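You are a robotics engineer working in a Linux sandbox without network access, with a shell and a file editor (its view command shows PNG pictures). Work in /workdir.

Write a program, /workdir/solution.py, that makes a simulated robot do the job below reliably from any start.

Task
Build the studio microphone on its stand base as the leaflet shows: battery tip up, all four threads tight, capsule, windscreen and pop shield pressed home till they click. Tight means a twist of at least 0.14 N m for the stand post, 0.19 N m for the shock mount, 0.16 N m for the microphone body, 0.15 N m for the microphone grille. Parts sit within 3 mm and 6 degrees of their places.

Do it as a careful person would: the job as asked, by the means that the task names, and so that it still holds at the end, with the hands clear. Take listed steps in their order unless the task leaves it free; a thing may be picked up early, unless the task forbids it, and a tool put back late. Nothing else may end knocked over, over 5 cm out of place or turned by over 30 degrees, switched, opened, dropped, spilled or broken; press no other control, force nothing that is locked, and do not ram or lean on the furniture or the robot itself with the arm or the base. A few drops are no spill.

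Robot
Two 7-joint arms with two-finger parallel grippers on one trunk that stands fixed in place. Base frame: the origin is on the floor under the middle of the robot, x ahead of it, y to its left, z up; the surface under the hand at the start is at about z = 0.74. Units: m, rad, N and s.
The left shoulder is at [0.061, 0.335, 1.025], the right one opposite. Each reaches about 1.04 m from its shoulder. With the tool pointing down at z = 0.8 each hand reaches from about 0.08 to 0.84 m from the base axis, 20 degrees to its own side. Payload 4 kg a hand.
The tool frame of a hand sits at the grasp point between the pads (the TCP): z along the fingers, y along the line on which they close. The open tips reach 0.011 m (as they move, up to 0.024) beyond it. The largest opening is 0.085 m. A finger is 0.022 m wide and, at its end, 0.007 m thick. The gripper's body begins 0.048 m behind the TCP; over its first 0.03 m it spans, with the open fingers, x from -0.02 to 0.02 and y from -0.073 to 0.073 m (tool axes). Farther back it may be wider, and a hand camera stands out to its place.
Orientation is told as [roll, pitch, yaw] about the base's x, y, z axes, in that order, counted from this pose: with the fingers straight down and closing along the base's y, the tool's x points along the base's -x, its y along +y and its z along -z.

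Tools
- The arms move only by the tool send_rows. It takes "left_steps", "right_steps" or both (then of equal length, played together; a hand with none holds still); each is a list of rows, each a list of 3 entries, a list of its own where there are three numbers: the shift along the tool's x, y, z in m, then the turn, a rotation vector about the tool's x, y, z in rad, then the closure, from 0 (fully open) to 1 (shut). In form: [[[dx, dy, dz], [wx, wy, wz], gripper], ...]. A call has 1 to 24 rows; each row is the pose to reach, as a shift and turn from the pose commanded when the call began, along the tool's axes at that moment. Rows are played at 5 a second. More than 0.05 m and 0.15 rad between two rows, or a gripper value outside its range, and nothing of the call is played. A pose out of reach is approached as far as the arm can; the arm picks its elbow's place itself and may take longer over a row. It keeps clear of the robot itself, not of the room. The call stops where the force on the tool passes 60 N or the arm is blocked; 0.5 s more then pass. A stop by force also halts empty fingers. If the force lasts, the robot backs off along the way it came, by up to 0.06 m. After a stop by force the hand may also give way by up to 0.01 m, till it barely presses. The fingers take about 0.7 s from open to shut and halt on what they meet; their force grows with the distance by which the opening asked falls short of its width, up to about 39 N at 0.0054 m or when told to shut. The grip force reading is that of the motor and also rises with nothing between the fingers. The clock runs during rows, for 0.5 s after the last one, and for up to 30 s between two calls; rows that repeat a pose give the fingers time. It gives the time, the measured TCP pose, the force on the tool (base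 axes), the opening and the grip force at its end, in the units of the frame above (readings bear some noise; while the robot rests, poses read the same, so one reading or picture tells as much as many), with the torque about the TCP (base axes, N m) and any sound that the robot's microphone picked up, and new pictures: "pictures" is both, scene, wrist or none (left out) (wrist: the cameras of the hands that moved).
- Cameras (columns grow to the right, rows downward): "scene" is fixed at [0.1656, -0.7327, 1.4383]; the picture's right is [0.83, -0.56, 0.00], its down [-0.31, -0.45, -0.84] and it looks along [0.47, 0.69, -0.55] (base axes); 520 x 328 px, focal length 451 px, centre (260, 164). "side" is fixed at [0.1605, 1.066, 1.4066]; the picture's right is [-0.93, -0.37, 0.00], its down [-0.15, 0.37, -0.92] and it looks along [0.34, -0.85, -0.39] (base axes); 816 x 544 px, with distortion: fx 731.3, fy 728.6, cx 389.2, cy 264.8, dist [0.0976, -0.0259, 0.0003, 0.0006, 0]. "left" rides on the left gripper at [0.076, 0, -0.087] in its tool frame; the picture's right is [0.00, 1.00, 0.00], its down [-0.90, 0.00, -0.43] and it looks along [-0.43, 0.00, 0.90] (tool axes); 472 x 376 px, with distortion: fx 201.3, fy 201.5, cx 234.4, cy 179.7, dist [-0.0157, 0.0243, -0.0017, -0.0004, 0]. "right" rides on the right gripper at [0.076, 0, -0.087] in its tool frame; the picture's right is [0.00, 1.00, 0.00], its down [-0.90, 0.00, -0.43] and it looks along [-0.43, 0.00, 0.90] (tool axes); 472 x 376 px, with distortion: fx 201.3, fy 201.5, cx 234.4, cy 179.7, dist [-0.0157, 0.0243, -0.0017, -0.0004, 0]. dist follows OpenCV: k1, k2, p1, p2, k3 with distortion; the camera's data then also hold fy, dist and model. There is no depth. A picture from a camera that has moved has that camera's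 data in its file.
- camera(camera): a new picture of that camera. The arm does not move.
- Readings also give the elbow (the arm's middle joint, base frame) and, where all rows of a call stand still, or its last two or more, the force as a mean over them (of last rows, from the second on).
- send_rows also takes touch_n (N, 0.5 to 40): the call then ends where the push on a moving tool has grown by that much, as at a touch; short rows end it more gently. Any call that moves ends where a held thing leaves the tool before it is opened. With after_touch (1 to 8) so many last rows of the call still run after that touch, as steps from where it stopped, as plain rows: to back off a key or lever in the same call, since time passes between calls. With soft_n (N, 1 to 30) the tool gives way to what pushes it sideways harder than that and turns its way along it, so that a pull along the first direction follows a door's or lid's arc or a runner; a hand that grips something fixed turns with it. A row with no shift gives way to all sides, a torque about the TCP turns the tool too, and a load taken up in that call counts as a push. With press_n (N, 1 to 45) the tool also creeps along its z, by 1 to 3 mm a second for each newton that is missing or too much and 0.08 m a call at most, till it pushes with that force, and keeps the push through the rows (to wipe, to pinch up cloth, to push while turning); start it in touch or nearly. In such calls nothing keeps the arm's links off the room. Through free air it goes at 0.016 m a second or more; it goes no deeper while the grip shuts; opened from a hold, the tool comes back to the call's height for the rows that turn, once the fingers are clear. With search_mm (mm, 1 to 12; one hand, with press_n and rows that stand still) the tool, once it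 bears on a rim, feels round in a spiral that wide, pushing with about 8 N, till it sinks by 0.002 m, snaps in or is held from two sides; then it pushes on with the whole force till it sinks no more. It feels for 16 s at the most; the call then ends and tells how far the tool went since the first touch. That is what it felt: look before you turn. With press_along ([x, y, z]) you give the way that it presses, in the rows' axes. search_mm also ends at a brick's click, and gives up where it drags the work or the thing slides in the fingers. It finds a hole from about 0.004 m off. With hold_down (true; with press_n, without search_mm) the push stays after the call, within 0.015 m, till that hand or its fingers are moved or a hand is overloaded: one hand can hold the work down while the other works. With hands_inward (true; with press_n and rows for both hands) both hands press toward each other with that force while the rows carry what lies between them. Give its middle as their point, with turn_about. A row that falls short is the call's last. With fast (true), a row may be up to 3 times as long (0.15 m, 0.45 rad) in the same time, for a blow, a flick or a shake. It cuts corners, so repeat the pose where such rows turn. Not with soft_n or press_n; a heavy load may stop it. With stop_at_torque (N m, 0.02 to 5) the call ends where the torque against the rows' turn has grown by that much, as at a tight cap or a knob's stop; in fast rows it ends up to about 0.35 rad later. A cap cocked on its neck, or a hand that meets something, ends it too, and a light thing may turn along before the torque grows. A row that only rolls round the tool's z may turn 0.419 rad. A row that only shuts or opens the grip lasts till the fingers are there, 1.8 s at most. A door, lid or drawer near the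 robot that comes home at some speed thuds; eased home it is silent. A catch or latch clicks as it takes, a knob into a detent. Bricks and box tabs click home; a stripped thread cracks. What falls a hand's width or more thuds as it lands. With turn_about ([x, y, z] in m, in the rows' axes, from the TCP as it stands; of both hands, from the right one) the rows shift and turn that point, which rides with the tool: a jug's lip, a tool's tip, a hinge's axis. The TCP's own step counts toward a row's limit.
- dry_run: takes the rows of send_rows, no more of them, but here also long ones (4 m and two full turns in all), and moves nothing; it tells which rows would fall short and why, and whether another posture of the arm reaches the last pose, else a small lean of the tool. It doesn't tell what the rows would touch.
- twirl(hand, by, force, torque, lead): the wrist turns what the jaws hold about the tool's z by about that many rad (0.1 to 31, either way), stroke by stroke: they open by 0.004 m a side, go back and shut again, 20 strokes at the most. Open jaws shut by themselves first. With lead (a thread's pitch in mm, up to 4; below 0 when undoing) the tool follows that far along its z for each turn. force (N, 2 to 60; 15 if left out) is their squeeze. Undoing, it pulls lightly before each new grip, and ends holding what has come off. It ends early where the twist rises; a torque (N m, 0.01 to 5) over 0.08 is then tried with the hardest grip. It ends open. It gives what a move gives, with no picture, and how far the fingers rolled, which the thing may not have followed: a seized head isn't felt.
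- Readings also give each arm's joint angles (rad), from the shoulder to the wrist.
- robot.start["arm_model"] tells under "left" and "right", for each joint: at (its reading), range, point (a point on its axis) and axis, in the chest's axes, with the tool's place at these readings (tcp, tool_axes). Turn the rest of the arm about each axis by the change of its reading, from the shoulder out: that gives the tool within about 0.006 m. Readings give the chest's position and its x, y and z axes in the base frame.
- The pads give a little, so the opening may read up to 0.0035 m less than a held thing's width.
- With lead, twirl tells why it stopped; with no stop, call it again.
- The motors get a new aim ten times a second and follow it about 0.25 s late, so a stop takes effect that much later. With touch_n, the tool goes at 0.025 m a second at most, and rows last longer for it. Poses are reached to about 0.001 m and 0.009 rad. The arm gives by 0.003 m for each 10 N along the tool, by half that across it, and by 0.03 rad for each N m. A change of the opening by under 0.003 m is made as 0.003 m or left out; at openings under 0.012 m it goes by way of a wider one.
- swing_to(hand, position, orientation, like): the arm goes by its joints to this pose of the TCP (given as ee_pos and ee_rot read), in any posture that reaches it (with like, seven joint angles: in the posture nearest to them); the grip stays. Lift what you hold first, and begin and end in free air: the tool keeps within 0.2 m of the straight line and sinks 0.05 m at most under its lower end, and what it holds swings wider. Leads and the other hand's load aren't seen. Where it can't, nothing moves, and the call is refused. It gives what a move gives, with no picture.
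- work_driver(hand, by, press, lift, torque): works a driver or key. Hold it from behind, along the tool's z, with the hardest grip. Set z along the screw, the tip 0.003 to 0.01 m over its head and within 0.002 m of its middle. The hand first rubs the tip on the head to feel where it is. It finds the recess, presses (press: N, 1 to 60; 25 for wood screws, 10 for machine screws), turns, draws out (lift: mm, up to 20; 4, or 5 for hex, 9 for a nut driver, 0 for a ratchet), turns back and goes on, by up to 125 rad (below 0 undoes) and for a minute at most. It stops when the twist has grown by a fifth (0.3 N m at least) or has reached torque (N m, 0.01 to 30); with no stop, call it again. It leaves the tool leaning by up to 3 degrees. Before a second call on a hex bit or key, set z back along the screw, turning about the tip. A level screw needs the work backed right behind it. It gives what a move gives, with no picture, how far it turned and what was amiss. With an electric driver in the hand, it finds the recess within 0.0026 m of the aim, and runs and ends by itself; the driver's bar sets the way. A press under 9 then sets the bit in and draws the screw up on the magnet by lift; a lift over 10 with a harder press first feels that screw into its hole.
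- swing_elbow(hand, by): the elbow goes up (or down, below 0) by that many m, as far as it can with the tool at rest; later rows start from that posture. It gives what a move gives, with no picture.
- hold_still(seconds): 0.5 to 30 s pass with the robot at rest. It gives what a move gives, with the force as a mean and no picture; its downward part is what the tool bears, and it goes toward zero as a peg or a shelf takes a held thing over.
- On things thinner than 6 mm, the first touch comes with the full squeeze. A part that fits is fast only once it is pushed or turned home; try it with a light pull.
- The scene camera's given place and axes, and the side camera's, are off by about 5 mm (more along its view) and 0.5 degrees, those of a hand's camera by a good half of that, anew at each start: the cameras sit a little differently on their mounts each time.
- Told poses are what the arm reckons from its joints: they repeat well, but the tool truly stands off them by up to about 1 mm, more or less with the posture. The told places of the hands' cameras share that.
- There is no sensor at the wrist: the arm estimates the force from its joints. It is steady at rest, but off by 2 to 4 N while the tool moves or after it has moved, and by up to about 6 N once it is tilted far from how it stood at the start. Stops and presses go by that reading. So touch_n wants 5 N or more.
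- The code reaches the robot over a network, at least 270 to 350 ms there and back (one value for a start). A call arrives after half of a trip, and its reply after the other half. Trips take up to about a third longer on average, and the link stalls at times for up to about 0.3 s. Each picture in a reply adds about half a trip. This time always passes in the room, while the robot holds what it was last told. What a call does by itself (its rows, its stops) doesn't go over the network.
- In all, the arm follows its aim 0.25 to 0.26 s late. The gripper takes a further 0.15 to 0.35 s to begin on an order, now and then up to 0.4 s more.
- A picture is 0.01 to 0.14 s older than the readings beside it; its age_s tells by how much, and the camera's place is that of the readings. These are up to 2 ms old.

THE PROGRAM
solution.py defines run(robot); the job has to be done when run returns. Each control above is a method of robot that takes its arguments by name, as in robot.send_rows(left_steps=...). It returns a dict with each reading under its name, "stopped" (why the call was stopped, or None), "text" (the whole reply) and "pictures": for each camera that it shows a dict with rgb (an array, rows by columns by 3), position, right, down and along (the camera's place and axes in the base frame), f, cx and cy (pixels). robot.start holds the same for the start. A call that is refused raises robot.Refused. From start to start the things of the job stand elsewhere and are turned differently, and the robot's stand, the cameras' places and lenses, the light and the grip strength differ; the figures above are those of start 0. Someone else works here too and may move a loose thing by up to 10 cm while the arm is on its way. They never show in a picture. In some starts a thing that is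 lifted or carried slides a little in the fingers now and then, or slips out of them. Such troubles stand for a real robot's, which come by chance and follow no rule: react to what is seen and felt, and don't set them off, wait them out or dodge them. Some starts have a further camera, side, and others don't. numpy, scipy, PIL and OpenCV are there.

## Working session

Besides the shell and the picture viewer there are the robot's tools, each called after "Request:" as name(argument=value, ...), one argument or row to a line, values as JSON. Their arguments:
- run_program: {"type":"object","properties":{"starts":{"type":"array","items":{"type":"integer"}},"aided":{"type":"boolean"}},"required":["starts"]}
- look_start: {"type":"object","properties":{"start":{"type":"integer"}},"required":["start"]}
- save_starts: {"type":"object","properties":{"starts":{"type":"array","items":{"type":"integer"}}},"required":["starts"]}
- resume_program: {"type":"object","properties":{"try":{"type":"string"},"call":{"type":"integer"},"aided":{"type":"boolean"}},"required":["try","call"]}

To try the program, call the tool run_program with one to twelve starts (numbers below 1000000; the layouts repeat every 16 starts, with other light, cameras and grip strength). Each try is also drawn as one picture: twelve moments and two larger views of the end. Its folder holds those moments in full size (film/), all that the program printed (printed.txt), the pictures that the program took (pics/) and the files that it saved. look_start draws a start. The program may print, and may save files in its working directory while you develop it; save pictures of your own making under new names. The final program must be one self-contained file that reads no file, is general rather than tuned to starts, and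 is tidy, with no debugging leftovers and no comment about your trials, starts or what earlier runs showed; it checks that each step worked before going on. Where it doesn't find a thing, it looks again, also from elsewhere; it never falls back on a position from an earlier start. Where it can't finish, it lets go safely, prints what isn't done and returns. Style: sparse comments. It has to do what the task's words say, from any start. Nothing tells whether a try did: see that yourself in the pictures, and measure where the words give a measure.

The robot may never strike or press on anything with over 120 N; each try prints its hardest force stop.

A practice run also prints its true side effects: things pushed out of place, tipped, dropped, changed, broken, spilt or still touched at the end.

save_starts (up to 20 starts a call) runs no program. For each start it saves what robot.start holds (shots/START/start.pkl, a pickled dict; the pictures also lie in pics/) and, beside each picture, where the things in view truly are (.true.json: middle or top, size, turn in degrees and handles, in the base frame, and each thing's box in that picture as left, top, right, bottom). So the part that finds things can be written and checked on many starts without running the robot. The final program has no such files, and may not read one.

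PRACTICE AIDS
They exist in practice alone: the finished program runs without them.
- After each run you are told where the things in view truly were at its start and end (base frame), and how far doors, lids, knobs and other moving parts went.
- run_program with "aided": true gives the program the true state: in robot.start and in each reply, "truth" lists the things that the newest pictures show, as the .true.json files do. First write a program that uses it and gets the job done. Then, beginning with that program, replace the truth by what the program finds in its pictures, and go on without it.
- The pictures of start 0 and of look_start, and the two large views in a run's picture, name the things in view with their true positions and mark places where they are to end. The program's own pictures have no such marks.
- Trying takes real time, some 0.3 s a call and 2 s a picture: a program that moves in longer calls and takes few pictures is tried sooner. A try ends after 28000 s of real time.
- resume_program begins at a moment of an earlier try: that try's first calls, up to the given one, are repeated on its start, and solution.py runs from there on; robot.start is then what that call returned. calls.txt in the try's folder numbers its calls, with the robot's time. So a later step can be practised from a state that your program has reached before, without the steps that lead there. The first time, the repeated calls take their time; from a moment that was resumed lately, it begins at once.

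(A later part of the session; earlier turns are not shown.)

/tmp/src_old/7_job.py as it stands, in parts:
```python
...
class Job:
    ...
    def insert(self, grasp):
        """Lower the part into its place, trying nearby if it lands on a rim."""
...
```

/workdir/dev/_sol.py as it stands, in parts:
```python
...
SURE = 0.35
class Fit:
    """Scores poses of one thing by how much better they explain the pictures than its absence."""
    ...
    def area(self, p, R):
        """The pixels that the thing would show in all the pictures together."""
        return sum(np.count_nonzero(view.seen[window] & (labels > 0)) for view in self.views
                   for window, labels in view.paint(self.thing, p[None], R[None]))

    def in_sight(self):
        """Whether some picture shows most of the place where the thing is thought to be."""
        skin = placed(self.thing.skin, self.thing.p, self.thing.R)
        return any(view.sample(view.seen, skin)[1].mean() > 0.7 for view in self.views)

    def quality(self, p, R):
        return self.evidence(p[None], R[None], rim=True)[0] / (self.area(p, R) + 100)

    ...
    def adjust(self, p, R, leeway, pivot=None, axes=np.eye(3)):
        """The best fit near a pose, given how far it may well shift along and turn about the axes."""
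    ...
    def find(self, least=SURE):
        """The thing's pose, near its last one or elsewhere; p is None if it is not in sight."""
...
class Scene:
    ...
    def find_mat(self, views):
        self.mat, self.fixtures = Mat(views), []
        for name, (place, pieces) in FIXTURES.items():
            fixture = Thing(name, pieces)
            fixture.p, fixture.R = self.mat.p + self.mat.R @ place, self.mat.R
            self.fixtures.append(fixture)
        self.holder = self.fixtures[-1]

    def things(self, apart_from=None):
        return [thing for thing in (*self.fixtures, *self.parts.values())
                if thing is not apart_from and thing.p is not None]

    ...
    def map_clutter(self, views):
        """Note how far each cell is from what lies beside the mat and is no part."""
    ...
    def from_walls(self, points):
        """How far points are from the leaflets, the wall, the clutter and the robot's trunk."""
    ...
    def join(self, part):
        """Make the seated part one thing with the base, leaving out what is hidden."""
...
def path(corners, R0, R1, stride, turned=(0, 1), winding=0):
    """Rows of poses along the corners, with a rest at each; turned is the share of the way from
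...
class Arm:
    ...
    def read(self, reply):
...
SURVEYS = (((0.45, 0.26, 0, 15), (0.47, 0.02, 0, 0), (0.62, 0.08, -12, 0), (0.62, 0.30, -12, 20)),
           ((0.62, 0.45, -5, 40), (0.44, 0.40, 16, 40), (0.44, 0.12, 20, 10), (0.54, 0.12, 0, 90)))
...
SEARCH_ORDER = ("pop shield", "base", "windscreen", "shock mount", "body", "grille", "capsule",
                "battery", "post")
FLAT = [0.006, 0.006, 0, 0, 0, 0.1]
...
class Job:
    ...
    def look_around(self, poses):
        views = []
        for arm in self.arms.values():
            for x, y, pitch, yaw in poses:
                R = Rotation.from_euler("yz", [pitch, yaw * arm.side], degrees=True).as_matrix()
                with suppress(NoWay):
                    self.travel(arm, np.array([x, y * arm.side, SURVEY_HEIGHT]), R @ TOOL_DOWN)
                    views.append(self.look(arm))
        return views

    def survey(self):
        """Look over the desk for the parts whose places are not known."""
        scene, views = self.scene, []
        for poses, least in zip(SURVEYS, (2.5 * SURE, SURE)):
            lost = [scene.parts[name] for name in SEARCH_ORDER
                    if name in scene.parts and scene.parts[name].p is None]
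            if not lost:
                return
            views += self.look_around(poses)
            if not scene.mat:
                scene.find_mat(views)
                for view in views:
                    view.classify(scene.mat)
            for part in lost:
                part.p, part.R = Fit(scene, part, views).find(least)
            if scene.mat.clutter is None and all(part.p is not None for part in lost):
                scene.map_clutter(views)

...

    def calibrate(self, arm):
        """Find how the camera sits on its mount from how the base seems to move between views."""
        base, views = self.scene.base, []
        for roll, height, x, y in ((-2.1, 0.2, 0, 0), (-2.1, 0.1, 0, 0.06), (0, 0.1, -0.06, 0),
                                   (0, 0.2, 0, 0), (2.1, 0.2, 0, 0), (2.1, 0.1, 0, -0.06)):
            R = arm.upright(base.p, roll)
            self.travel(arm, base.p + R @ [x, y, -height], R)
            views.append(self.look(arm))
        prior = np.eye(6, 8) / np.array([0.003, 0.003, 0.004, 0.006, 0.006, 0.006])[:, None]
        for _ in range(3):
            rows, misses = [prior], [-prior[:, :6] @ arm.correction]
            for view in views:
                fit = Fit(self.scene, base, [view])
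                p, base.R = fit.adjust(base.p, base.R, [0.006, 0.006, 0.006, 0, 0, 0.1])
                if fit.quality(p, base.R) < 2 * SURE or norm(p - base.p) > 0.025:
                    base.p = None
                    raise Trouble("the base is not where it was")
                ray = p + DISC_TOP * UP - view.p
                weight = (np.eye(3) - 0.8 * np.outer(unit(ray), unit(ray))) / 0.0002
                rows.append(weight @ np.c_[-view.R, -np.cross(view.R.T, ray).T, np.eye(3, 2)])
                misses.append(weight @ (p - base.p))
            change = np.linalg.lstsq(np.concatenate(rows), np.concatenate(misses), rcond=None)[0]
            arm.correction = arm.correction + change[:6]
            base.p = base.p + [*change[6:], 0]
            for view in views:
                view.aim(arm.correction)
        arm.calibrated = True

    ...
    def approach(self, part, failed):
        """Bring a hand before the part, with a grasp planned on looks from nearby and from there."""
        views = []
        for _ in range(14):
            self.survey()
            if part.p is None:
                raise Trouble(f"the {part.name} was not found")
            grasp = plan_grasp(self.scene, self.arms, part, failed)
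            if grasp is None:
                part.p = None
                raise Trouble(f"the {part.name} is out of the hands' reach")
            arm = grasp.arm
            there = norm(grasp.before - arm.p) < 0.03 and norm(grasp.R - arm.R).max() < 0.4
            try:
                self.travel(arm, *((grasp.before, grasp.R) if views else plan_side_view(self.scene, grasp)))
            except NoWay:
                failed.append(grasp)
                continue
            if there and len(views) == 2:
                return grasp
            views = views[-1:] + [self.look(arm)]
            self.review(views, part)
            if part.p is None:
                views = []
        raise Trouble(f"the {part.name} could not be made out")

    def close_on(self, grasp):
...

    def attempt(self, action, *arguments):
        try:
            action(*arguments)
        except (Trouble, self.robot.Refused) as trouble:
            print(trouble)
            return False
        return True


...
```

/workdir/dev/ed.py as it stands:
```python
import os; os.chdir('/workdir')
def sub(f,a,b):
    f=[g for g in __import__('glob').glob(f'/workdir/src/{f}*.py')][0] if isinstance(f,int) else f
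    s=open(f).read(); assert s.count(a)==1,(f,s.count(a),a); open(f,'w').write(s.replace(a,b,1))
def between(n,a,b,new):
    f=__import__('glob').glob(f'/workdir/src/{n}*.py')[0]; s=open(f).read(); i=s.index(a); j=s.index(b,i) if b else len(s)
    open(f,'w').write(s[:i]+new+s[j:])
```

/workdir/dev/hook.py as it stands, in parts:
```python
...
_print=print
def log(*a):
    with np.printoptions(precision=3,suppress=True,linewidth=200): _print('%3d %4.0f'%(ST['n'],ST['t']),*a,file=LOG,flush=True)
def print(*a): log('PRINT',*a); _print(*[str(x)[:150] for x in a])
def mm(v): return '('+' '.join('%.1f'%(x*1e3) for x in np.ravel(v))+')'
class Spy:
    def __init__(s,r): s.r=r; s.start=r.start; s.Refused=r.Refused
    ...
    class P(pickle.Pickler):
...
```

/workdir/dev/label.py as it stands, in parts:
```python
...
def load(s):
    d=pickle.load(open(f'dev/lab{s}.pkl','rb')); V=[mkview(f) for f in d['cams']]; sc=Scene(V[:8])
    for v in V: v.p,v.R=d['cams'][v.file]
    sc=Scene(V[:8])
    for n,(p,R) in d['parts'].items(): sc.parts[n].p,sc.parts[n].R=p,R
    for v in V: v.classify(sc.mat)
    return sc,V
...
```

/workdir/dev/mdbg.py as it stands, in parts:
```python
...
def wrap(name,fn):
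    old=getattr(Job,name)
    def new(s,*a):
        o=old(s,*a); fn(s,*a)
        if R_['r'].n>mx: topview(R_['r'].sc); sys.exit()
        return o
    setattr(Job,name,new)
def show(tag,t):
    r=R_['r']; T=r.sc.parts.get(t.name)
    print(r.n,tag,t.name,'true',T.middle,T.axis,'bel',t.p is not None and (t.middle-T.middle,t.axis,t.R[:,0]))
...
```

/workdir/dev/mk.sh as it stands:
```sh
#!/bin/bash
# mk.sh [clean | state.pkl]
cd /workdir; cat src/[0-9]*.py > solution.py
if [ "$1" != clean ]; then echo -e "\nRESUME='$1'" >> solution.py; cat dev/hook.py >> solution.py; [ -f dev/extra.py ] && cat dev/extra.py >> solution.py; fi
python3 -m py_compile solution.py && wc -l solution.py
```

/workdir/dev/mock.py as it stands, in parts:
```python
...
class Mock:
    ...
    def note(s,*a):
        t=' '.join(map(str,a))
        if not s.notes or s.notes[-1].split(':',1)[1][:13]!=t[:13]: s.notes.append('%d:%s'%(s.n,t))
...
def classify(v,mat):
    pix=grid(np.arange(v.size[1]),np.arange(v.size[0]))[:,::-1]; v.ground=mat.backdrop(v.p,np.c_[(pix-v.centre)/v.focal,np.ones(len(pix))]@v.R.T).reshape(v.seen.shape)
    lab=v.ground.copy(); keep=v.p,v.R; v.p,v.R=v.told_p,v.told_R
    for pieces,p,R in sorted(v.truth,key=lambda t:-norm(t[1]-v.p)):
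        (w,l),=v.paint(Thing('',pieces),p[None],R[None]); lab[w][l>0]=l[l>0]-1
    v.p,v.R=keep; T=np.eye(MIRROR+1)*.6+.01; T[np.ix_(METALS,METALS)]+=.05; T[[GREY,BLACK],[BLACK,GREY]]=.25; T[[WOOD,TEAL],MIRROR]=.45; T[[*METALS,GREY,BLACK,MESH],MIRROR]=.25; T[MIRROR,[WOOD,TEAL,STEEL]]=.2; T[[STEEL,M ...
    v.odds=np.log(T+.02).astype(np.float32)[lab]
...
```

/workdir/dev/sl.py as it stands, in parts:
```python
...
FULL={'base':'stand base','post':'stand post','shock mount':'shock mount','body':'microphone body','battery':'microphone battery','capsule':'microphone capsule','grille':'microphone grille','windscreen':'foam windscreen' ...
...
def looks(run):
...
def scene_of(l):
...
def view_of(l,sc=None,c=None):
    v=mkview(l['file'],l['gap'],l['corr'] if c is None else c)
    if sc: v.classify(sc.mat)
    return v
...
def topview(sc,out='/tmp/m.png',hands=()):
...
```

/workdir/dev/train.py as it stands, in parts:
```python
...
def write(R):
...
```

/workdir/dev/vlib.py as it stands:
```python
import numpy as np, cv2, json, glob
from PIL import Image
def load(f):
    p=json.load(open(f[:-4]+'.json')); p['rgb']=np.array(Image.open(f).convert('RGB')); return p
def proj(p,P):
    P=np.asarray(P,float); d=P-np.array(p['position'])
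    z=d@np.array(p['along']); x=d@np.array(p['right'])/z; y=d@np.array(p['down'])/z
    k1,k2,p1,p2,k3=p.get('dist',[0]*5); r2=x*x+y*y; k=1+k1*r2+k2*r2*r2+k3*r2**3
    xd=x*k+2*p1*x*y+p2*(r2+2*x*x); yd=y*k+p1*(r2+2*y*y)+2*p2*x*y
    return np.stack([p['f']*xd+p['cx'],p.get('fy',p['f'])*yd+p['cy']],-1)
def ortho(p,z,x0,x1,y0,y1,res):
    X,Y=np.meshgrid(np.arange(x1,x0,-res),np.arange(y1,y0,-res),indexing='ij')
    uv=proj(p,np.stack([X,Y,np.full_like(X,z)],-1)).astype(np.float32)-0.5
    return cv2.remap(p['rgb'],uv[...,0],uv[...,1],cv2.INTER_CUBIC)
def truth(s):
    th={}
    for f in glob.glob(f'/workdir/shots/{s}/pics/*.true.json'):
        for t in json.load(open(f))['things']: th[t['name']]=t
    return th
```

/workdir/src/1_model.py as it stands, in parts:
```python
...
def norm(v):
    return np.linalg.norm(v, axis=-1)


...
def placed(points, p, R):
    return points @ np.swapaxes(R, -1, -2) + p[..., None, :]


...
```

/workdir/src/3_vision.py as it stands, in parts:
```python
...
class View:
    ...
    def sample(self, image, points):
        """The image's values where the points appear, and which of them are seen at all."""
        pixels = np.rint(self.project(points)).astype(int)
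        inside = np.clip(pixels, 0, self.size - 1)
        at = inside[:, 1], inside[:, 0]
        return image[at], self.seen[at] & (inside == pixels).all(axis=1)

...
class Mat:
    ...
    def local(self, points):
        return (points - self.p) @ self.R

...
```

```bash
cd /workdir; export OMP_NUM_THREADS=1 OPENBLAS_NUM_THREADS=1; cat dev/mock.py | head -150
```

```text
"""kinematic mock: python3 dev/mock.py first last [slip_prob] [n_moved] ; ideal label pictures"""
from sl import *
import copy, traceback, builtins, os
class Refused(Exception): pass
def mat_of(s):
    f=f'/workdir/dev/mat{s}.pkl'
    if not os.path.exists(f): m=REALMAT(views(s)); pickle.dump((m.p,m.R),open(f,'wb'))
    m=object.__new__(REALMAT); m.p,m.R=pickle.load(open(f,'rb')); m.leaflet_normal=np.array([-np.cos(LEAFLET_LEAN),0,np.sin(LEAFLET_LEAN)]); return m
REALMAT=S.Mat
class Mock:
    Refused=Refused
    def __init__(s,seed,slip=0,moved=0):
        s.rng=np.random.default_rng(seed); L=seed%16; s.slip=slip; s.notes=[]; s.n=0
        s.start=pickle.load(open(f'/workdir/shots/{L}/start.pkl','rb')); mat=mat_of(L); S.Mat=lambda v:mat
        s.sc=sc=Scene(); sc.find_mat(None); s.arms={h:Arm(s,h) for h in SIDES}; s.held={}; s.snapped=set()
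        for n,(p,R) in pickle.load(open(f'/workdir/dev/fit{L}.pkl','rb')).items(): sc.parts[n].p,sc.parts[n].R=p,R
        sh=sc.parts['pop shield']; sh.p,sh.R=sc.holder.p,sc.holder.R
        for t in sc.parts.values():
            if t is not sh: s.rest(t)
        for n in s.rng.choice([n for n in SHAPES if n!='pop shield'],moved,replace=False): s.throw(sc.parts[n],.1,False)
    def note(s,*a):
        t=' '.join(map(str,a))
        if not s.notes or s.notes[-1].split(':',1)[1][:13]!=t[:13]: s.notes.append('%d:%s'%(s.n,t))
    def rest(s,t):
        R=t.R; m=t.middle
        if t.round: R=frame(R[:,2],UP+[.01,.003,0])
        st=R[:,np.abs(R[2]).argmax()]; R=turn(swing(st*np.sign(st[2]),UP))@R
        t.R=R; t.p=Fit(s.sc,t,[]).settle(m-R[:,2]*t.length/2,R) if 0 else Fit.settle(types.SimpleNamespace(thing=t,scene=s.sc),m-R[:,2]*t.length/2,R)
    def throw(s,t,far,tumble):
        m0,R0=t.middle,t.R
        for k in range(400):
            R=R0
            if tumble and t.name!='base': R=frame(heading(s.rng.uniform(0,7)),-UP) if s.rng.random()<.75 or not t.round else [np.eye(3),TOOL_DOWN][s.rng.integers(2)]
            t.R=R; t.p=m0+heading(s.rng.uniform(0,7))*far*(1+k/100)*s.rng.random()**.5-R[:,2]*t.length/2; s.rest(t)
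            sk=placed(t.skin,t.p,t.R); loc=s.sc.mat.local(sk)
            if s.sc.clearance(np.pad(sk,((0,0),(0,1))),t)>.001 and loc[:,0].min()>DESK_EDGE and np.abs(loc[:,1]).max()<.4 and (np.ptp(s.sc.height(sk,t))==0): return
    def reply(s,stopped=None,text=''):
        o={'stopped':stopped,'text':text}
        for h,a in s.arms.items():
            o.update({h+'_ee_pos':a.p,h+'_ee_rot':Rotation.from_matrix(a.R@TOOL_DOWN).as_euler('xyz'),h+'_joint angles':a.q,h+'_finger_gap':a.gap,h+'_ft_force':np.zeros(3),h+'_ft_torque':np.zeros(3)})
        return o
    def at_seat(s,t):
        if t.name=='base' or s.sc.base not in s.sc.fitted: return None
        for p in [s.sc.seat(t)[0]]+[s.sc.holder.p]*(not t.round):
            if norm((t.p-p)[:2])<.004 and t.axis[2]>.99: return t.p[2]-p[2]
    def bump(s,a):
        t=s.held.get(a.hand,[None])[0]; sp=placed_spheres(hand_spheres(a.gap),a.p,a.R); out=[('hand-desk',s.sc.headroom(sp)),('hand-wall',(s.sc.from_walls(sp[:,:3])-sp[:,3]).min()+.004)]
        out+=[('hand-'+o.name,(o.distance(sp[:,:3])-sp[:,3]).min()) for o in s.sc.things(t)]
        if t:
            sk=placed(t.skin,t.p,t.R); d=s.at_seat(t); out+=[(t.name+'-desk',(sk[:,2]-s.sc.mat.height(sk)).min()+.0003)]
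            out+=[('seat',d)] if d is not None else [(t.name+'-'+o.name,o.distance(sk).min()) for o in s.sc.things(t)]
        return min(out,key=lambda o:o[1])
    def goto(s,a,p,R):
        a.p,a.R=p,R
        if a.hand in s.held: t,o,A=s.held[a.hand]; t.p,t.R=p+R@o,R@A
    def release(s,a):
        t=s.held.pop(a.hand)[0]; d=s.at_seat(t)
        if d is not None and d<.01:
            if t.round or norm(t.p-s.sc.holder.p)>.02: t.p,t.R=s.sc.seat(t); s.sc.join(t)
            else: t.p,t.R=s.sc.holder.p,s.sc.holder.R
        else:
            z=t.middle[2]; s.rest(t)
            if z-t.middle[2]>.012: s.note('dropped',t.name); s.throw(t,.05,True)
            if t.name=='base' and t not in s.sc.fitted: s.sc.fitted.append(t)
    def fingers(s,a,want):
        if want>a.gap+1e-4:
            if a.hand in s.held: s.release(a)
        elif a.hand in s.held: return
        elif want<a.gap-1e-3:
            for t in s.sc.parts.values():
                for w in(.05,None):
                    w=w or np.ptp(y); loc=grid(np.linspace(-.011,.011,5),np.arange(-a.gap/2,a.gap/2,.0005),tip_reach(w)-np.array([0,.004,.01,.02,.03])); y=loc[t.distance(placed(loc,a.p,a.R))<0,1]
                    if len(y)<2: break
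                if len(y)>1 and np.ptp(y)>want:
                    t.p=t.p+-a.R[:,1]*(y.max()+y.min())/2; s.held[a.hand]=t,(t.p-a.p)@a.R,a.R.T@t.R; a.gap=np.ptp(y); return
        a.gap=want
    def send_rows(s,touch_n=None,press_n=None,search_mm=None,press_along=None,**kw):
        s.n+=1; (k,rows),=kw.items(); a=s.arms[k[:-6]]; p0,R0=a.p,a.R; assert 0<len(rows)<=24; ls,lt=np.zeros(3),np.eye(3); stop=None; text=''
        if press_n:
            t=s.held.get(a.hand,[None])[0]
            if search_mm and t:
                for p in(s.sc.seat(t)[0],s.sc.holder.p):
                    if norm((p-t.p)[:2])<.006: s.goto(a,a.p+p-t.p,a.R)
            return s.reply(None,'heard: snap'*(press_n>12))
        for sh,tu,g in rows:
            if norm(np.array(sh)-ls)>.05 or Rotation.from_matrix(lt.T@turn(tu)).magnitude()>.15: raise Refused('row too long')
            ls,lt=np.array(sh),turn(tu); p,R=p0+R0@sh,R0@turn(tu); s.fingers(a,WIDEST*(1-g)); pa=a.p; d0=s.bump(a)[1] if touch_n else 0
            for f in np.linspace(0,1,int(norm(p-pa)/.001)+2)[1:] if touch_n else [1]:
                s.goto(a,pa+f*(p-pa),R); w,d=s.bump(a)
                if touch_n and d<min(0,d0)-.0003: stop='touch'; break
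                if d<-.003: s.note('HIT',w,'%.0f'%(d*1e3),'in','>'.join(f.name for f in traceback.extract_stack() if f.filename.endswith('_sol.py') and f.name not in('run','attempt','advance','play','drive')))
            if stop: break
            if a.hand in s.held and not touch_n and s.rng.random()<s.slip*norm(p-pa):
                t=s.held.pop(a.hand)[0]; s.throw(t,.08,True); a.gap=0; stop='left the tool'; break
        q,st=a.solve(a.p[None],a.R[None]); a.q=q[0]
        if st[0]>1.7: s.note('STRAIN %.1f'%st[0])
        return s.reply(stop,text)
    def twirl(s,hand,**kw):
        s.n+=1; a=s.arms[hand]; s.fingers(a,min(a.gap+.02,WIDEST)); return s.reply('twist')
    def swing_to(s,hand,like,**kw): s.arms[hand].q=np.array(like); return s.reply()
    def swing_elbow(s,hand,by): a=s.arms[hand]; a.q=a.solve(a.p[None],a.R[None])[0][0]; return s.reply()
    def camera(s,camera):
        s.n+=1; a=s.arms[camera]; C=a.R@frame(CAMERA_ALONG,[0,1,0]); pic=dict(position=a.p+a.R@CAMERA_PLACE,right=C[:,0],down=C[:,1],along=C[:,2],f=201.3,cx=234.4,cy=179.7,rgb=np.zeros((376,472,3),np.uint8),truth=copy.deepcopy([(t.pieces,t.p,t.R) for t in s.sc.things()],{id(t.pieces):t.pieces for t in s.sc.things()}))
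        return {'pictures':{camera:pic}}
_vi=View.__init__
def vinit(v,pic,c,gap): _vi(v,pic,c,gap); v.truth=pic.get('truth')
def classify(v,mat):
    pix=grid(np.arange(v.size[1]),np.arange(v.size[0]))[:,::-1]; v.ground=mat.backdrop(v.p,np.c_[(pix-v.centre)/v.focal,np.ones(len(pix))]@v.R.T).reshape(v.seen.shape)
    lab=v.ground.copy(); keep=v.p,v.R; v.p,v.R=v.told_p,v.told_R
    for pieces,p,R in sorted(v.truth,key=lambda t:-norm(t[1]-v.p)):
        (w,l),=v.paint(Thing('',pieces),p[None],R[None]); lab[w][l>0]=l[l>0]-1
    v.p,v.R=keep; T=np.eye(MIRROR+1)*.6+.01; T[np.ix_(METALS,METALS)]+=.05; T[[GREY,BLACK],[BLACK,GREY]]=.25; T[[WOOD,TEAL],MIRROR]=.45; T[[*METALS,GREY,BLACK,MESH],MIRROR]=.25; T[MIRROR,[WOOD,TEAL,STEEL]]=.2; T[[STEEL,MESH],[MESH,STEEL]]=.2
    v.odds=np.log(T+.02).astype(np.float32)[lab]
View.__init__=vinit; View.classify=classify
def only_shield(r,j):
    T=r.sc; b=T.base; b.p=T.mat.p+T.mat.R@[-.125,r.rng.choice([-.04,-.04,-.1,.04]),0]; b.p[2]=DESK; b.R=turn(UP*(SOCKET_HEADING-r.rng.uniform(0,.45))); T.fitted.append(b)
    for n in list(SEATS)[:-1]: T.join(T.parts[n])
    sh=T.parts['pop shield']; f=r.rng.random(); sh.p=sh.p*f+(1-f)*T.seat(sh)[0]; r.throw(sh,.12,True)
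    j.scene=copy.deepcopy(T); j.scene.parts['pop shield'].p=None
    for a in j.arms.values(): a.calibrated=True
def one(seed,slip=0,moved=0):
    cv2.setNumThreads(1); t0=time.process_time(); r=Mock(seed,slip,moved); S.print=lambda *a:r.note(*[str(x).replace('the ','').replace(' out of fingers','') for x in a])
    class J(Job):
        def __init__(j,robot): Job.__init__(j,robot); r.job=j; os.environ.get('SHIELD') and only_shield(r,j)
    S.Job=J
    try: S.run(r)
    except Exception: r.note(traceback.format_exc()[-400:])
    ok=len(r.sc.fitted)==9
    S.Mat=REALMAT
    if not ok: pickle.dump((r.sc,r.job.scene),open(f'/tmp/mock{seed}.pkl','wb'))
    return '%d %s %dc %.0fs %s'%(seed,'ok' if ok else 'FAIL',r.n,time.process_time()-t0,'; '.join(r.notes)[:500])
if __name__=='__main__':
    import multiprocessing as mp, functools
    a=[float(x) for x in sys.argv[1:]]+[0,0]
    with mp.Pool(2,maxtasksperchild=1) as P:
        for l in P.imap(functools.partial(one,slip=a[2],moved=int(a[3])),range(int(a[0]),int(a[1])+1)): print(l,flush=True)
```

```bash
cd /workdir; export OMP_NUM_THREADS=1 OPENBLAS_NUM_THREADS=1; python3 - <<'E'
import sys; sys.path.insert(0,'dev')
from ed import *
sub(7,'''    def attempt(self, action, *arguments):
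        try:
            action(*arguments)
        except (Trouble, self.robot.Refused) as trouble:
''','''    def attempt(self, action, *arguments):
        """False if the action failed in any way; the hands can then still be emptied."""
        try:
            action(*arguments)
        except Exception as trouble:
''')
sub('dev/hook.py',"def print(*a): log('PRINT',*a); _print(*[str(x)[:150] for x in a])","""def print(*a):
    log('PRINT',*a); _print(*[str(x)[:150] for x in a])
    if isinstance(a[0],Exception) and not isinstance(a[0],Trouble): log('TRACE',traceback.format_exc())""")
sub('dev/mock.py',"S.print=lambda *a:r.note(*[str(x).replace('the ','').replace(' out of fingers','') for x in a])","S.print=lambda *a:r.note('EXC',traceback.format_exc()[-300:]) if isinstance(a[0],Exception) and not isinstance(a[0],Trouble) else r.note(*[str(x).replace('the ','').replace(' out of fingers','') for x in a])")
E
dev/mk.sh; head -20 dev/sl.py; time timeout 560 python3 dev/mock.py 0 5 0.3 3
```

```text
1695 solution.py
"""loads the src parts as one module"""
import glob,types,sys
sys.path.insert(0,'/workdir/dev')
src=''.join(open(f).read() for f in sorted(glob.glob('/workdir/src/[0-9]*.py')))
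if open('/workdir/dev/_sol.py').read()!=src: open('/workdir/dev/_sol.py','w').write(src)
from _sol import *
import _sol as S
import vlib, json, pickle, time
from PIL import Image
FULL={'base':'stand base','post':'stand post','shock mount':'shock mount','body':'microphone body','battery':'microphone battery','capsule':'microphone capsule','grille':'microphone grille','windscreen':'foam windscreen','pop shield':'pop shield'}
def picfiles(d): return [f for f in sorted(glob.glob(f'{d}/pics/*.png')) if '/000' not in f and ('left' in f or 'right' in f)]
def mkview(f,gap=.085,c=np.zeros(6)):
    p=vlib.load(f); v=View(p,c,gap); v.file=f
    K=np.array([[v.focal[0],0,v.centre[0]],[0,v.focal[1],v.centre[1]],[0,0,1]]); v.rgb=cv2.undistort(p['rgb'],K,np.array(p['dist'])); return v
def views(s): return [mkview(f) for f in picfiles(f'/workdir/surv/{s}')]
PAL=np.array([(255,0,255),(200,160,100),(70,120,120),(230,230,200),(90,90,90),(0,0,0),(120,0,0),(170,190,255),(200,200,60),(255,200,0),(255,255,255),(0,160,0),(130,100,200),(255,80,0),(0,255,255)],np.uint8)
def crop(v,t,p=None,R=None,sc=4,w=40,lines=True):
    p=t.p if p is None else p; R=t.R if R is None else R
    c=v.project(p+R[:,2]*t.length/2); M=np.array([[sc,0,sc*(w-c[0])],[0,sc,sc*(w-c[1])]],float)
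    im=cv2.warpAffine(v.rgb,M,(2*w*sc,2*w*sc),flags=cv2.INTER_CUBIC)
0 FAIL 1670c 283s 329:post could not be made out; 1670:Not fitted: post, shock mount, body, battery, capsule, grille, windscreen, pop shield
1 ok 453c 121s 397:pop shield slipped
2 ok 567c 200s 140:shock mount slipped; 391:grille slipped
3 ok 430c 121s 186:body slipped
4 ok 478c 157s 382:windscreen slipped
real	9m20.011s
user	14m22.575s
sys	0m20.365s
```

```bash
cd /workdir; export OMP_NUM_THREADS=1 OPENBLAS_NUM_THREADS=1; cat dev/mdbg.py; timeout 400 python3 dev/mdbg.py 0 0.3 3 200 2>&1 | tail -50 | cut -c1-220
```

```text
"""python3 dev/mdbg.py seed slip moved maxcalls"""
import mock; from mock import *
np.set_printoptions(precision=3,suppress=True,linewidth=200)
seed,slip,moved,mx=[float(x) for x in sys.argv[1:5]]; R_={}
oi=Mock.__init__
def ii(s,*a): oi(s,*a); R_['r']=s
Mock.__init__=ii
def wrap(name,fn):
    old=getattr(Job,name)
    def new(s,*a):
        o=old(s,*a); fn(s,*a)
        if R_['r'].n>mx: topview(R_['r'].sc); sys.exit()
        return o
    setattr(Job,name,new)
def show(tag,t):
    r=R_['r']; T=r.sc.parts.get(t.name)
    print(r.n,tag,t.name,'true',T.middle,T.axis,'bel',t.p is not None and (t.middle-T.middle,t.axis,t.R[:,0]))
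wrap('review',lambda s,v,t:show('review%d'%len(v),t))
if os.environ.get('SHIELD'): wrap('survey',lambda s:show('survey',s.scene.parts['pop shield']))
wrap('reach',lambda s,g,p,R:print('   reach',g.arm.p-p,g.arm.gap,g.arm.stopped,R_['r'].bump(R_['r'].arms[g.arm.hand])))
og=Arm.grip
def gg(a,gap): og(a,gap); gap or print('   shut',a.gap)
Arm.grip=gg
om=Arm.move
def mv(a,p,R=None,*x,**k):
    o=om(a,p,R,*x,**k)
    if not o: print('   stop',a.p-p,R_['r'].bump(R_['r'].arms[a.hand]))
    return o
Arm.move=mv
op=S.plan_grasp
def pg(*a):
    g=op(*a); print('   grasp',g and (g.arm.hand,g.use,g.width,g.opening,g.p,g.R[:,2])); return g
S.plan_grasp=pg
print(one(int(seed),slip,int(moved)))
   grasp ('right', np.int64(1), np.float64(0.026), np.float64(0.05), array([0.547, 0.045, 0.791]), array([ 0.,  0., -1.]))
21 review1 base true [0.546 0.045 0.77 ] [ 0. -0.  1.] bel (array([0., 0., 0.]), array([0., 0., 1.]), array([0.929, 0.371, 0.   ]))
   grasp ('right', np.int64(1), np.float64(0.026), np.float64(0.05), array([0.547, 0.045, 0.791]), array([ 0.,  0., -1.]))
23 review2 base true [0.546 0.045 0.77 ] [ 0. -0.  1.] bel (array([0., 0., 0.]), array([0., 0., 1.]), array([0.929, 0.371, 0.   ]))
   grasp ('right', np.int64(1), np.float64(0.026), np.float64(0.05), array([0.547, 0.045, 0.791]), array([ 0.,  0., -1.]))
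   reach [0. 0. 0.] 0.05  ('hand-base', np.float64(0.00587053144806059))
   shut 0.025500000000000023
   stop [0.    0.    0.008] ('base-desk', np.float64(-0.0011444444668324508))
   grasp ('right', np.int64(2), np.float64(0.052), np.float64(0.076), array([ 0.629, -0.082,  0.78 ]), array([ 0.,  0., -1.]))
73 review1 post true [ 0.629 -0.082  0.763] [-0.377  0.926 -0.   ] bel (array([0., 0., 0.]), array([-0.377,  0.926, -0.   ]), array([-0., -0.,  1.]))
   grasp ('right', np.int64(2), np.float64(0.052), np.float64(0.076), array([ 0.629, -0.082,  0.78 ]), array([ 0.,  0., -1.]))
75 review2 post true [ 0.629 -0.082  0.763] [-0.377  0.926 -0.   ] bel (array([0., 0., 0.]), array([-0.377,  0.926, -0.   ]), array([-0., -0.,  1.]))
   grasp ('right', np.int64(2), np.float64(0.052), np.float64(0.076), array([ 0.629, -0.082,  0.78 ]), array([ 0.,  0., -1.]))
   reach [ 0. -0. -0.] 0.076  ('hand-post', np.float64(0.011999999972158958))
   shut 0.051500000000000046
   stop [0.    0.    0.008] ('post-desk', np.float64(-0.0011444444704831972))
   grasp ('right', np.int64(1), np.float64(0.022), np.float64(0.046), array([0.613, 0.043, 0.784]), array([ 0.332, -0.332, -0.883]))
87 review1 post true [0.618 0.038 0.763] [-0.707  0.707 -0.   ] bel (array([0., 0., 0.]), array([-0.707,  0.707, -0.   ]), array([0., 0., 1.]))
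   grasp ('right', np.int64(1), np.float64(0.022), np.float64(0.046), array([0.613, 0.043, 0.784]), array([ 0.332, -0.332, -0.883]))
89 review2 post true [0.618 0.038 0.763] [-0.707  0.707 -0.   ] bel (array([-0.,  0.,  0.]), array([-0.712,  0.703, -0.   ]), array([0., 0., 1.]))
   grasp ('right', np.int64(1), np.float64(0.022), np.float64(0.046), array([0.613, 0.043, 0.784]), array([ 0.334, -0.33 , -0.883]))
109 review2 post true [0.618 0.038 0.763] [-0.707  0.707 -0.   ] bel (array([-0.,  0.,  0.]), array([-0.707,  0.707,  0.   ]), array([-0., -0.,  1.]))
   grasp ('right', np.int64(1), np.float64(0.022), np.float64(0.046), array([0.613, 0.043, 0.784]), array([ 0.332, -0.332, -0.883]))
129 review2 post true [0.618 0.038 0.763] [-0.707  0.707 -0.   ] bel (array([-0.,  0.,  0.]), array([-0.707,  0.707, -0.   ]), array([0., 0., 1.]))
   grasp ('right', np.int64(1), np.float64(0.022), np.float64(0.046), array([0.613, 0.043, 0.784]), array([ 0.332, -0.332, -0.883]))
149 review2 post true [0.618 0.038 0.763] [-0.707  0.707 -0.   ] bel (array([-0.,  0.,  0.]), array([-0.707,  0.707, -0.   ]), array([0., 0., 1.]))
   grasp ('right', np.int64(1), np.float64(0.022), np.float64(0.046), array([0.613, 0.043, 0.784]), array([ 0.332, -0.332, -0.883]))
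169 review2 post true [0.618 0.038 0.763] [-0.707  0.707 -0.   ] bel (array([-0.,  0.,  0.]), array([-0.707,  0.707, -0.   ]), array([0., 0., 1.]))
   grasp ('right', np.int64(1), np.float64(0.022), np.float64(0.046), array([0.613, 0.043, 0.784]), array([ 0.332, -0.332, -0.883]))
189 review2 post true [0.618 0.038 0.763] [-0.707  0.707 -0.   ] bel (array([-0.,  0.,  0.]), array([-0.707,  0.707, -0.   ]), array([0., 0., 1.]))
   grasp ('right', np.int64(1), np.float64(0.022), np.float64(0.046), array([0.613, 0.043, 0.784]), array([ 0.332, -0.332, -0.883]))
209 review2 post true [0.618 0.038 0.763] [-0.707  0.707 -0.   ] bel (array([-0.,  0.,  0.]), array([-0.707,  0.707, -0.   ]), array([0., 0., 1.]))
```

```bash
cd /workdir; export OMP_NUM_THREADS=1 OPENBLAS_NUM_THREADS=1; sed -i "s/g.opening,g.p,g.R\[:,2\])); return g/g.opening,g.p,g.R[:,2],g.R[:,0],'arm',g.arm.p,g.arm.R[:,0],g.arm.q)); return g/" dev/mdbg.py; timeout 400 python3 dev/mdbg.py 0 0.3 3 140 2>&1 | tail -8 | cut -c1-420 | sed 's/np.float64//g; s/array//g'
```

```text
   grasp ('right', np.int64(1), (0.022), (0.046), ([0.613, 0.043, 0.784]), ([ 0.332, -0.332, -0.883]), ([-0.624,  0.624, -0.469]), 'arm', ([ 0.512, -0.012,  0.856]), ([-0.624,  0.624, -0.469]), ([0.922, 0.787, 0.082, 1.442, 0.511, 1.018, 1.198]))
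89 review2 post true [0.618 0.038 0.763] [-0.707  0.707 -0.   ] bel (([-0.,  0.,  0.]), ([-0.712,  0.703, -0.   ]), ([0., 0., 1.]))
   grasp ('right', np.int64(1), (0.022), (0.046), ([0.613, 0.043, 0.784]), ([ 0.334, -0.33 , -0.883]), ([-0.628,  0.62 , -0.469]), 'arm', ([ 0.62, -0.3 ,  1.02]), ([-0.919,  0.335, -0.208]), ([0.107, 0.486, 0.011, 1.322, 0.093, 1.146, 2.664]))
109 review2 post true [0.618 0.038 0.763] [-0.707  0.707 -0.   ] bel (([-0.,  0.,  0.]), ([-0.707,  0.707,  0.   ]), ([-0., -0.,  1.]))
   grasp ('right', np.int64(1), (0.022), (0.046), ([0.613, 0.043, 0.784]), ([ 0.332, -0.332, -0.883]), ([-0.624,  0.624, -0.469]), 'arm', ([ 0.62, -0.3 ,  1.02]), ([-0.919,  0.335, -0.208]), ([0.107, 0.486, 0.011, 1.322, 0.093, 1.146, 2.664]))
129 review2 post true [0.618 0.038 0.763] [-0.707  0.707 -0.   ] bel (([-0.,  0.,  0.]), ([-0.707,  0.707, -0.   ]), ([0., 0., 1.]))
   grasp ('right', np.int64(1), (0.022), (0.046), ([0.613, 0.043, 0.784]), ([ 0.332, -0.332, -0.883]), ([-0.624,  0.624, -0.469]), 'arm', ([ 0.62, -0.3 ,  1.02]), ([-0.919,  0.335, -0.208]), ([0.107, 0.486, 0.011, 1.322, 0.093, 1.146, 2.664]))
149 review2 post true [0.618 0.038 0.763] [-0.707  0.707 -0.   ] bel (([-0.,  0.,  0.]), ([-0.707,  0.707, -0.   ]), ([0., 0., 1.]))
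```

```bash
cd /workdir; export OMP_NUM_THREADS=1 OPENBLAS_NUM_THREADS=1; cat >> dev/mdbg.py <<'E'
E
python3 - <<'E'
s=open('/workdir/dev/mdbg.py').read()
s=s.replace("wrap('review',lambda s,v,t:show('review%d'%len(v),t))","""def rv(s,v,t):
    show('review%d'%len(v),t)
    for n,o in s.scene.parts.items():
        if o.p is None and o is not t:
            T=R_['r'].sc.parts[n]; f=Fit(s.scene,o,v); print('   LOST',n,T.middle,T.axis,'q true',f.quality(T.p,T.R),f.area(T.p,T.R),'walls',s.scene.from_walls(placed(T.skin,T.p,T.R)).min())
wrap('review',rv)""")
open('/workdir/dev/mdbg.py','w').write(s)
E
timeout 400 python3 dev/mdbg.py 0 0.3 3 100 2>&1 | grep -A1 review | tail -8 | cut -c1-220 | sed 's/np.float64//g; s/array//g'
```

```text
--
87 review1 post true [0.618 0.038 0.763] [-0.707  0.707 -0.   ] bel (([0., 0., 0.]), ([-0.707,  0.707, -0.   ]), ([0., 0., 1.]))
   grasp ('right', np.int64(1), (0.022), (0.046), ([0.613, 0.043, 0.784]), ([ 0.332, -0.332, -0.883]), ([-0.624,  0.624, -0.469]), 'arm', ([ 0.512, -0.012,  0.856]), ([-0.624,
89 review2 post true [0.618 0.038 0.763] [-0.707  0.707 -0.   ] bel (([-0.,  0.,  0.]), ([-0.712,  0.703, -0.   ]), ([0., 0., 1.]))
   LOST capsule [ 0.78  -0.067  0.765] [ 0.987 -0.163  0.   ] q true 0.25722612380981447 300 walls 0.020732280832814632
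--
109 review2 post true [0.618 0.038 0.763] [-0.707  0.707 -0.   ] bel (([-0.,  0.,  0.]), ([-0.707,  0.707,  0.   ]), ([-0., -0.,  1.]))
   LOST capsule [ 0.78  -0.067  0.765] [ 0.987 -0.163  0.   ] q true 0.3022075492980339 591 walls 0.020732280832814632
```

```bash
cd /workdir; export OMP_NUM_THREADS=1 OPENBLAS_NUM_THREADS=1; python3 - <<'E'
import sys; sys.path.insert(0,'dev')
from ed import *
between(7,'    def survey(self):','    def calibrate(','''    def lost(self):
        parts = self.scene.parts
        return [parts[name] for name in SEARCH_ORDER if name in parts and parts[name].p is None]

    def survey(self):
        """Look over the desk for the parts whose places are not known."""
        scene, views = self.scene, []
        for poses, least in zip(SURVEYS, (2.5 * SURE, SURE)):
            if not self.lost():
                return
            views += self.look_around(poses)
            if not scene.mat:
                scene.find_mat(views)
                for view in views:
                    view.classify(scene.mat)
            for part in self.lost():
                part.p, part.R = Fit(scene, part, views).find(least)
            if scene.mat.clutter is None and not self.lost():
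                scene.map_clutter(views)

    def review(self, views, target):
        """Bring the target up to date, dropping views that the newest one does not bear out."""
        scene = self.scene
        if target.name == "pop shield":
            holder = scene.holder
            holder.p, _ = Fit(scene, holder, views).adjust(holder.p, holder.R, [0.004, 0.004, 0, 0, 0, 0])
        pose, newest = Fit(scene, target, views).find(), Fit(scene, target, views[-1:])
        if len(views) > 1 and (pose[0] is None or newest.quality(*pose) < 2 * SURE):
            del views[:-1]
            pose = newest.find()
        target.p, target.R = pose

    def review_neighbours(self, views, target, around):
        """Bring the parts near a place up to date; those that have gone are lost."""
        for part in self.scene.things(target):
            if part.grip and part.round and norm(part.middle - around) < 0.2:
                fit = Fit(self.scene, part, views)
                if fit.in_sight():
                    pose = fit.adjust(part.p, part.R, FLAT, part.middle)
                    quality = fit.quality(*pose)
                    found = fit.find() if quality < SURE else pose
                    part.p, part.R = pose if found[0] is None and quality > 0 else found

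''')
sub(7,'''        views = []
        for _ in range(14):
            self.survey()
            if part.p is None:
''','''        views, searches = [], 0
        for _ in range(14):
            if part.p is None or (self.lost() and searches < 2):
                searches += 1
                self.survey()
            if part.p is None:
''')
sub(7,'''            self.review(views, part)
            if part.p is None:
''','''            self.review(views, part)
            if searches < 2:
                self.review_neighbours(views, part, grasp.p)
            if part.p is None:
''')
E
dev/mk.sh; time timeout 570 python3 dev/mock.py 0 1 0.3 3
```

```text
1703 solution.py
0 FAIL 597c 120s 203:body slipped; 284:body was not found; 597:Not fitted: body, battery, capsule, grille, windscreen, pop shield
1 ok 453c 129s 397:pop shield slipped
real	2m11.665s
user	4m3.808s
sys	0m6.004s
```

```bash
cd /workdir; export OMP_NUM_THREADS=1 OPENBLAS_NUM_THREADS=1; python3 - <<'E'
import sys; sys.path.insert(0,'dev')
from sl import *
np.set_printoptions(precision=3,suppress=True)
T,B=pickle.load(open('/tmp/mock0.pkl','rb'))
for n,t in T.parts.items():
    b=B.parts.get(n); print(n,t.middle,t.axis,'bel',b is not None and b.p is not None and b.middle-t.middle, 'local',T.mat.local(t.middle),'walls',T.from_walls(placed(t.skin,t.p,t.R)).min())
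topview(T)
E
grep -n "def topview" -A12 dev/sl.py
```

```text
base [0.443 0.055 0.791] [0. 0. 1.] bel [-0. -0. -0.] local [-0.125  0.02   0.039] walls 0.22742212236194861
body [0.59  0.081 0.791] [0. 0. 1.] bel False local [0.022 0.043 0.039] walls 0.18165868043405362
battery [0.766 0.046 0.777] [-0. -0.  1.] bel [-0. -0.  0.] local [0.197 0.006 0.025] walls 0.038789079713768146
capsule [ 0.78  -0.067  0.765] [ 0.987 -0.163  0.   ] bel [-0. -0.  0.] local [ 0.209 -0.107  0.013] walls 0.020732280832814632
grille [ 0.779 -0.376  0.761] [-0.961  0.278 -0.   ] bel [0. 0. 0.] local [ 0.203 -0.416  0.009] walls 0.00972118472023647
windscreen [ 0.737 -0.208  0.779] [0. 0. 1.] bel [ 0. -0.  0.] local [ 0.165 -0.247  0.027] walls 0.047950935441480894
pop shield [0.689 0.267 0.861] [0. 0. 1.] bel [0. 0. 0.] local [0.124 0.228 0.109] walls 0.10473393987531855
74:def topview(sc,out='/tmp/m.png',hands=()):
75-    im=np.full((700,1000,3),230,np.uint8); P=lambda p:np.int32(np.c_[500-p[...,1].ravel()*1000,900-p[...,0].ravel()*1000])
76-    cv2.polylines(im,[P(placed(np.array([[0,-.275,0],[0,.275,0],[.4,.275,0],[.4,-.275,0.]]),sc.mat.p,sc.mat.R))],True,(0,120,120))
77-    cv2.polylines(im,[P(placed(np.array([[.25,-.215,0],[.25,.215,0]]),sc.mat.p,sc.mat.R))],True,(0,0,0))
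78-    for t in sc.things():
79-        c=placed(t.corners,t.p,t.R)
80-        for i in range(len(t.pieces)): cv2.polylines(im,[cv2.convexHull(P(c[t.cuts[i]:t.cuts[i+1]]))],True,(200,0,0))
81-    for sp in hands:
82-        for s,c in zip(sp,P(sp[:,:3])): cv2.circle(im,tuple(c),int(s[3]*1000)+1,(0,0,255))
83-    Image.fromarray(im).save(out)
```

```bash
cd /workdir; sed -n 20,73p dev/sl.py; cat dev/t8.py; ls runs | tail -30
```

```text
    im=cv2.warpAffine(v.rgb,M,(2*w*sc,2*w*sc),flags=cv2.INTER_CUBIC)
    uv=(v.project(placed(t.corners,p,R))-c+w)*sc
    for i in range(len(t.pieces)*lines):
        cv2.polylines(im,[cv2.convexHull(np.clip(uv[t.cuts[i]:t.cuts[i+1]]*16,-1e5,1e5).astype(np.int32))],True,(0,255,255),1,cv2.LINE_AA,4)
    return im
def sheet(ims,cols,out='/tmp/m.png'):
    h=max(i.shape[0] for i in ims);w=max(i.shape[1] for i in ims); W=np.zeros((h*((len(ims)+cols-1)//cols),w*cols,3),np.uint8)
    for k,i in enumerate(ims): W[k//cols*h:k//cols*h+i.shape[0],k%cols*w:k%cols*w+i.shape[1]]=i
    Image.fromarray(W).save(out)
def looks(run):
    d=glob.glob(f'/workdir/runs/{run}*')[0] if '/' not in run else run; out={}; f=open(d+'/looks.pkl','rb')
    while True:
        try: l=pickle.load(f)
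        except EOFError: break
        out[l['n']]=l
    F=sorted(picfiles(d),key=lambda f:int(f.split('/')[-1].split('_')[0]))[-len(out):]
    for l,f in zip(out.values(),F): l['file']=f; assert l['hand'] in f
    return out
def scene_of(l):
    sc=Scene(); m=object.__new__(Mat); m.p,m.R=l['mat']; m.leaflet_normal=np.array([-np.cos(LEAFLET_LEAN),0,np.sin(LEAFLET_LEAN)]); sc.mat=m
    for name,(place,pieces) in FIXTURES.items():
        f=Thing(name,pieces); f.p,f.R=m.p+m.R@place,m.R; sc.fixtures.append(f); sc.holder=f
    for n in SHAPES:
        if n in l['parts']: sc.parts[n].p,sc.parts[n].R=l['parts'][n]
        else: sc.join(sc.parts[n])
    if l['n']>60: sc.fitted.append(sc.base)
    return sc
def view_of(l,sc=None,c=None):
    v=mkview(l['file'],l['gap'],l['corr'] if c is None else c)
    if sc: v.classify(sc.mat)
    return v
def cls(v):
    im=PAL[v.odds[...,:-1].argmax(2)]; im[~v.seen]//=3; return im
def outline(v,things,im=None):
    im=(v.rgb if im is None else im).copy()
    for t in things:
        uv=v.project(placed(t.corners,t.p,t.R))
        for i in range(len(t.pieces)): cv2.polylines(im,[cv2.convexHull(np.clip(uv[t.cuts[i]:t.cuts[i+1]]*16,-1e5,1e5).astype(np.int32))],True,(0,255,255),1,cv2.LINE_AA,4)
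    return im
def state(run,n=-1):
    d=glob.glob(f'/workdir/runs/{run}')[0]; f=sorted(glob.glob(d+'/state*.pkl'))[n] if n<0 else d+'/state%03d.pkl'%n
    def rv(o,memo):
        if isinstance(o,dict) and '__cls' in o:
            if id(o) not in memo:
                memo[id(o)]=x=object.__new__(getattr(S,o['__cls']))
                for k,v in o.items():
                    if k!='__cls': setattr(x,k,rv(v,memo))
            return memo[id(o)]
        if isinstance(o,dict): return {k:rv(v,memo) for k,v in o.items()}
        if isinstance(o,list): return [rv(v,memo) for v in o]
        return o
    raw=pickle.load(open(f,'rb')); st=rv(raw,{}); arms={}
    for h in SIDES: arms[h]=a=object.__new__(Arm); vars(a).update(st['arms'][h])
    return st['scene'],arms
from sl import *
import copy
def job(s):
    cv2.setNumThreads(1)
    V=views(s); sc=Scene(); sc.find_mat(V)
    for v in V: v.classify(sc.mat)
    for n,(p,R) in pickle.load(open(f'dev/fit{s}.pkl','rb')).items(): sc.parts[n].p,sc.parts[n].R=p,R
    if CL:
        sc.map_clutter(V)
        for v in V: v.ground=v.ground; v.classify(sc.mat)
    o=[]
    for n in SEARCH_ORDER[1:]:
        t=sc.parts[n]; f=Fit(sc,t,V); real=f.evidence(t.p[None],t.R[None],True)[0]
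        g=Thing(n,SHAPES[n]); f=Fit(sc,g,V); p,R=f.track(*f.search()); loc=sc.mat.local(p)
        o.append('%4.1f %3.0f%% %5.2f'%(f.quality(p,R),100*f.evidence(p[None],R[None],True)[0]/real,loc[1]))
    return '%2d '%s+'|'.join(o)
CL=int(sys.argv[1])
if __name__=='__main__':
    print('   '+'|'.join('%15s'%n for n in SEARCH_ORDER[1:]))
    for s in [int(a) for a in sys.argv[2:]] or range(16): print(job(s),flush=True)
023_start9
024_start7
025_start2
026_start0
026_start10
026_start11
026_start12
026_start13
026_start14
026_start15
026_start18
026_start21
026_start23
026_start4
026_start6
027_start0
027_start10
027_start11
027_start12
027_start13
027_start14
027_start15
027_start18
027_start21
027_start23
027_start4
027_start6
028_start14
029_start14
030_start14
```

```bash
cd /workdir; export OMP_NUM_THREADS=1 OPENBLAS_NUM_THREADS=1; cat > dev/t10.py <<'E'
"""search for upright parts in real looks"""
from sl import *
def job(run):
    cv2.setNumThreads(1); L=list(looks(run).values()); out=[]; seen={}
    for a,b in zip(L,L[1:]):
        if b['mat'] is None or a['mat'] is None or b['n']-a['n']>6 or a['load'] or b['load']: continue
        for n in ('post','body','grille','battery','capsule','shock mount'):
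            ta,tb=[(x['truth'] or {}).get(FULL[n]) for x in (a,b)]
            if not(ta and tb) or n not in b['parts'] or min(tb['tilt'],180-tb['tilt'])>5 or norm(np.array(ta['centre'])-tb['centre'])>.002 or seen.get(n,0)>=1: continue
            sc=scene_of(b)
            if sc.base.p is None or norm((sc.base.p-tb['centre'])[:2])<.03: continue
            V=[view_of(x,sc) for x in (a,b)]; c=np.array(tb['centre'])
            if not all(v.sample(v.seen,c[None])[1][0] for v in V): continue
            seen[n]=seen.get(n,0)+1
            t=sc.parts[n]; t.p=None; f=Fit(sc,t,V); p,R=f.find()
            ok=p is not None and norm(p+R[:,2]*t.length/2-c)<.006
            out.append('%s%s(d%.0f q%.1f)'%('' if ok else 'MISS:',n,100*np.mean([norm(v.p-c) for v in V]),f.quality(p,R) if p is not None else 0))
    return run+' '+' '.join(out)
if __name__=='__main__':
    import multiprocessing as mp
    with mp.Pool(2) as P:
        for l in P.imap(job,['027_start%d'%s for s in (0,10,11,12,13,14,15,18,21,23,6)]): print(l,flush=True)
E
time python3 dev/t10.py
```

```text
027_start0 MISS:post(d20 q0.8) shock mount(d21 q2.9) battery(d16 q2.9) body(d21 q2.9) capsule(d21 q2.4) MISS:grille(d21 q1.8)
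027_start10 post(d19 q1.9) shock mount(d22 q3.0) body(d20 q2.0) battery(d33 q2.5) capsule(d20 q2.3) grille(d18 q3.1)
027_start11 MISS:shock mount(d38 q2.8) post(d20 q1.5) body(d20 q2.6) battery(d22 q2.4) capsule(d19 q2.7) grille(d21 q2.6)
027_start12 battery(d27 q2.6) post(d19 q1.9) shock mount(d21 q2.6) body(d19 q2.5) capsule(d20 q1.8) grille(d20 q2.7)
027_start13 battery(d29 q2.6) MISS:grille(d19 q1.7) shock mount(d33 q2.8) post(d21 q1.5) body(d20 q2.9) capsule(d20 q2.8)
027_start14 post(d19 q2.5) MISS:shock mount(d20 q2.0) battery(d43 q2.0) body(d21 q2.8) capsule(d20 q2.7) MISS:grille(d19 q1.2)
027_start15 MISS:grille(d33 q1.9) battery(d28 q1.4) shock mount(d27 q2.8) MISS:post(d21 q0.5) body(d21 q2.8) capsule(d20 q2.7)
027_start18 shock mount(d32 q3.2) MISS:post(d21 q0.0) body(d21 q2.9) battery(d18 q2.8) capsule(d20 q2.0) grille(d20 q2.7)
027_start21 shock mount(d22 q3.0) post(d19 q2.4) battery(d24 q3.2) body(d20 q2.8) capsule(d21 q2.5) grille(d37 q2.2)
027_start23 MISS:shock mount(d31 q3.1) post(d19 q1.9) body(d19 q2.5) battery(d31 q3.0) capsule(d18 q2.8) grille(d18 q2.5)
027_start6 post(d19 q1.6) shock mount(d20 q2.9) body(d19 q2.9) battery(d22 q2.9) capsule(d18 q2.9) grille(d20 q2.9)
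real	1m59.064s
user	3m14.733s
sys	0m22.218s
```

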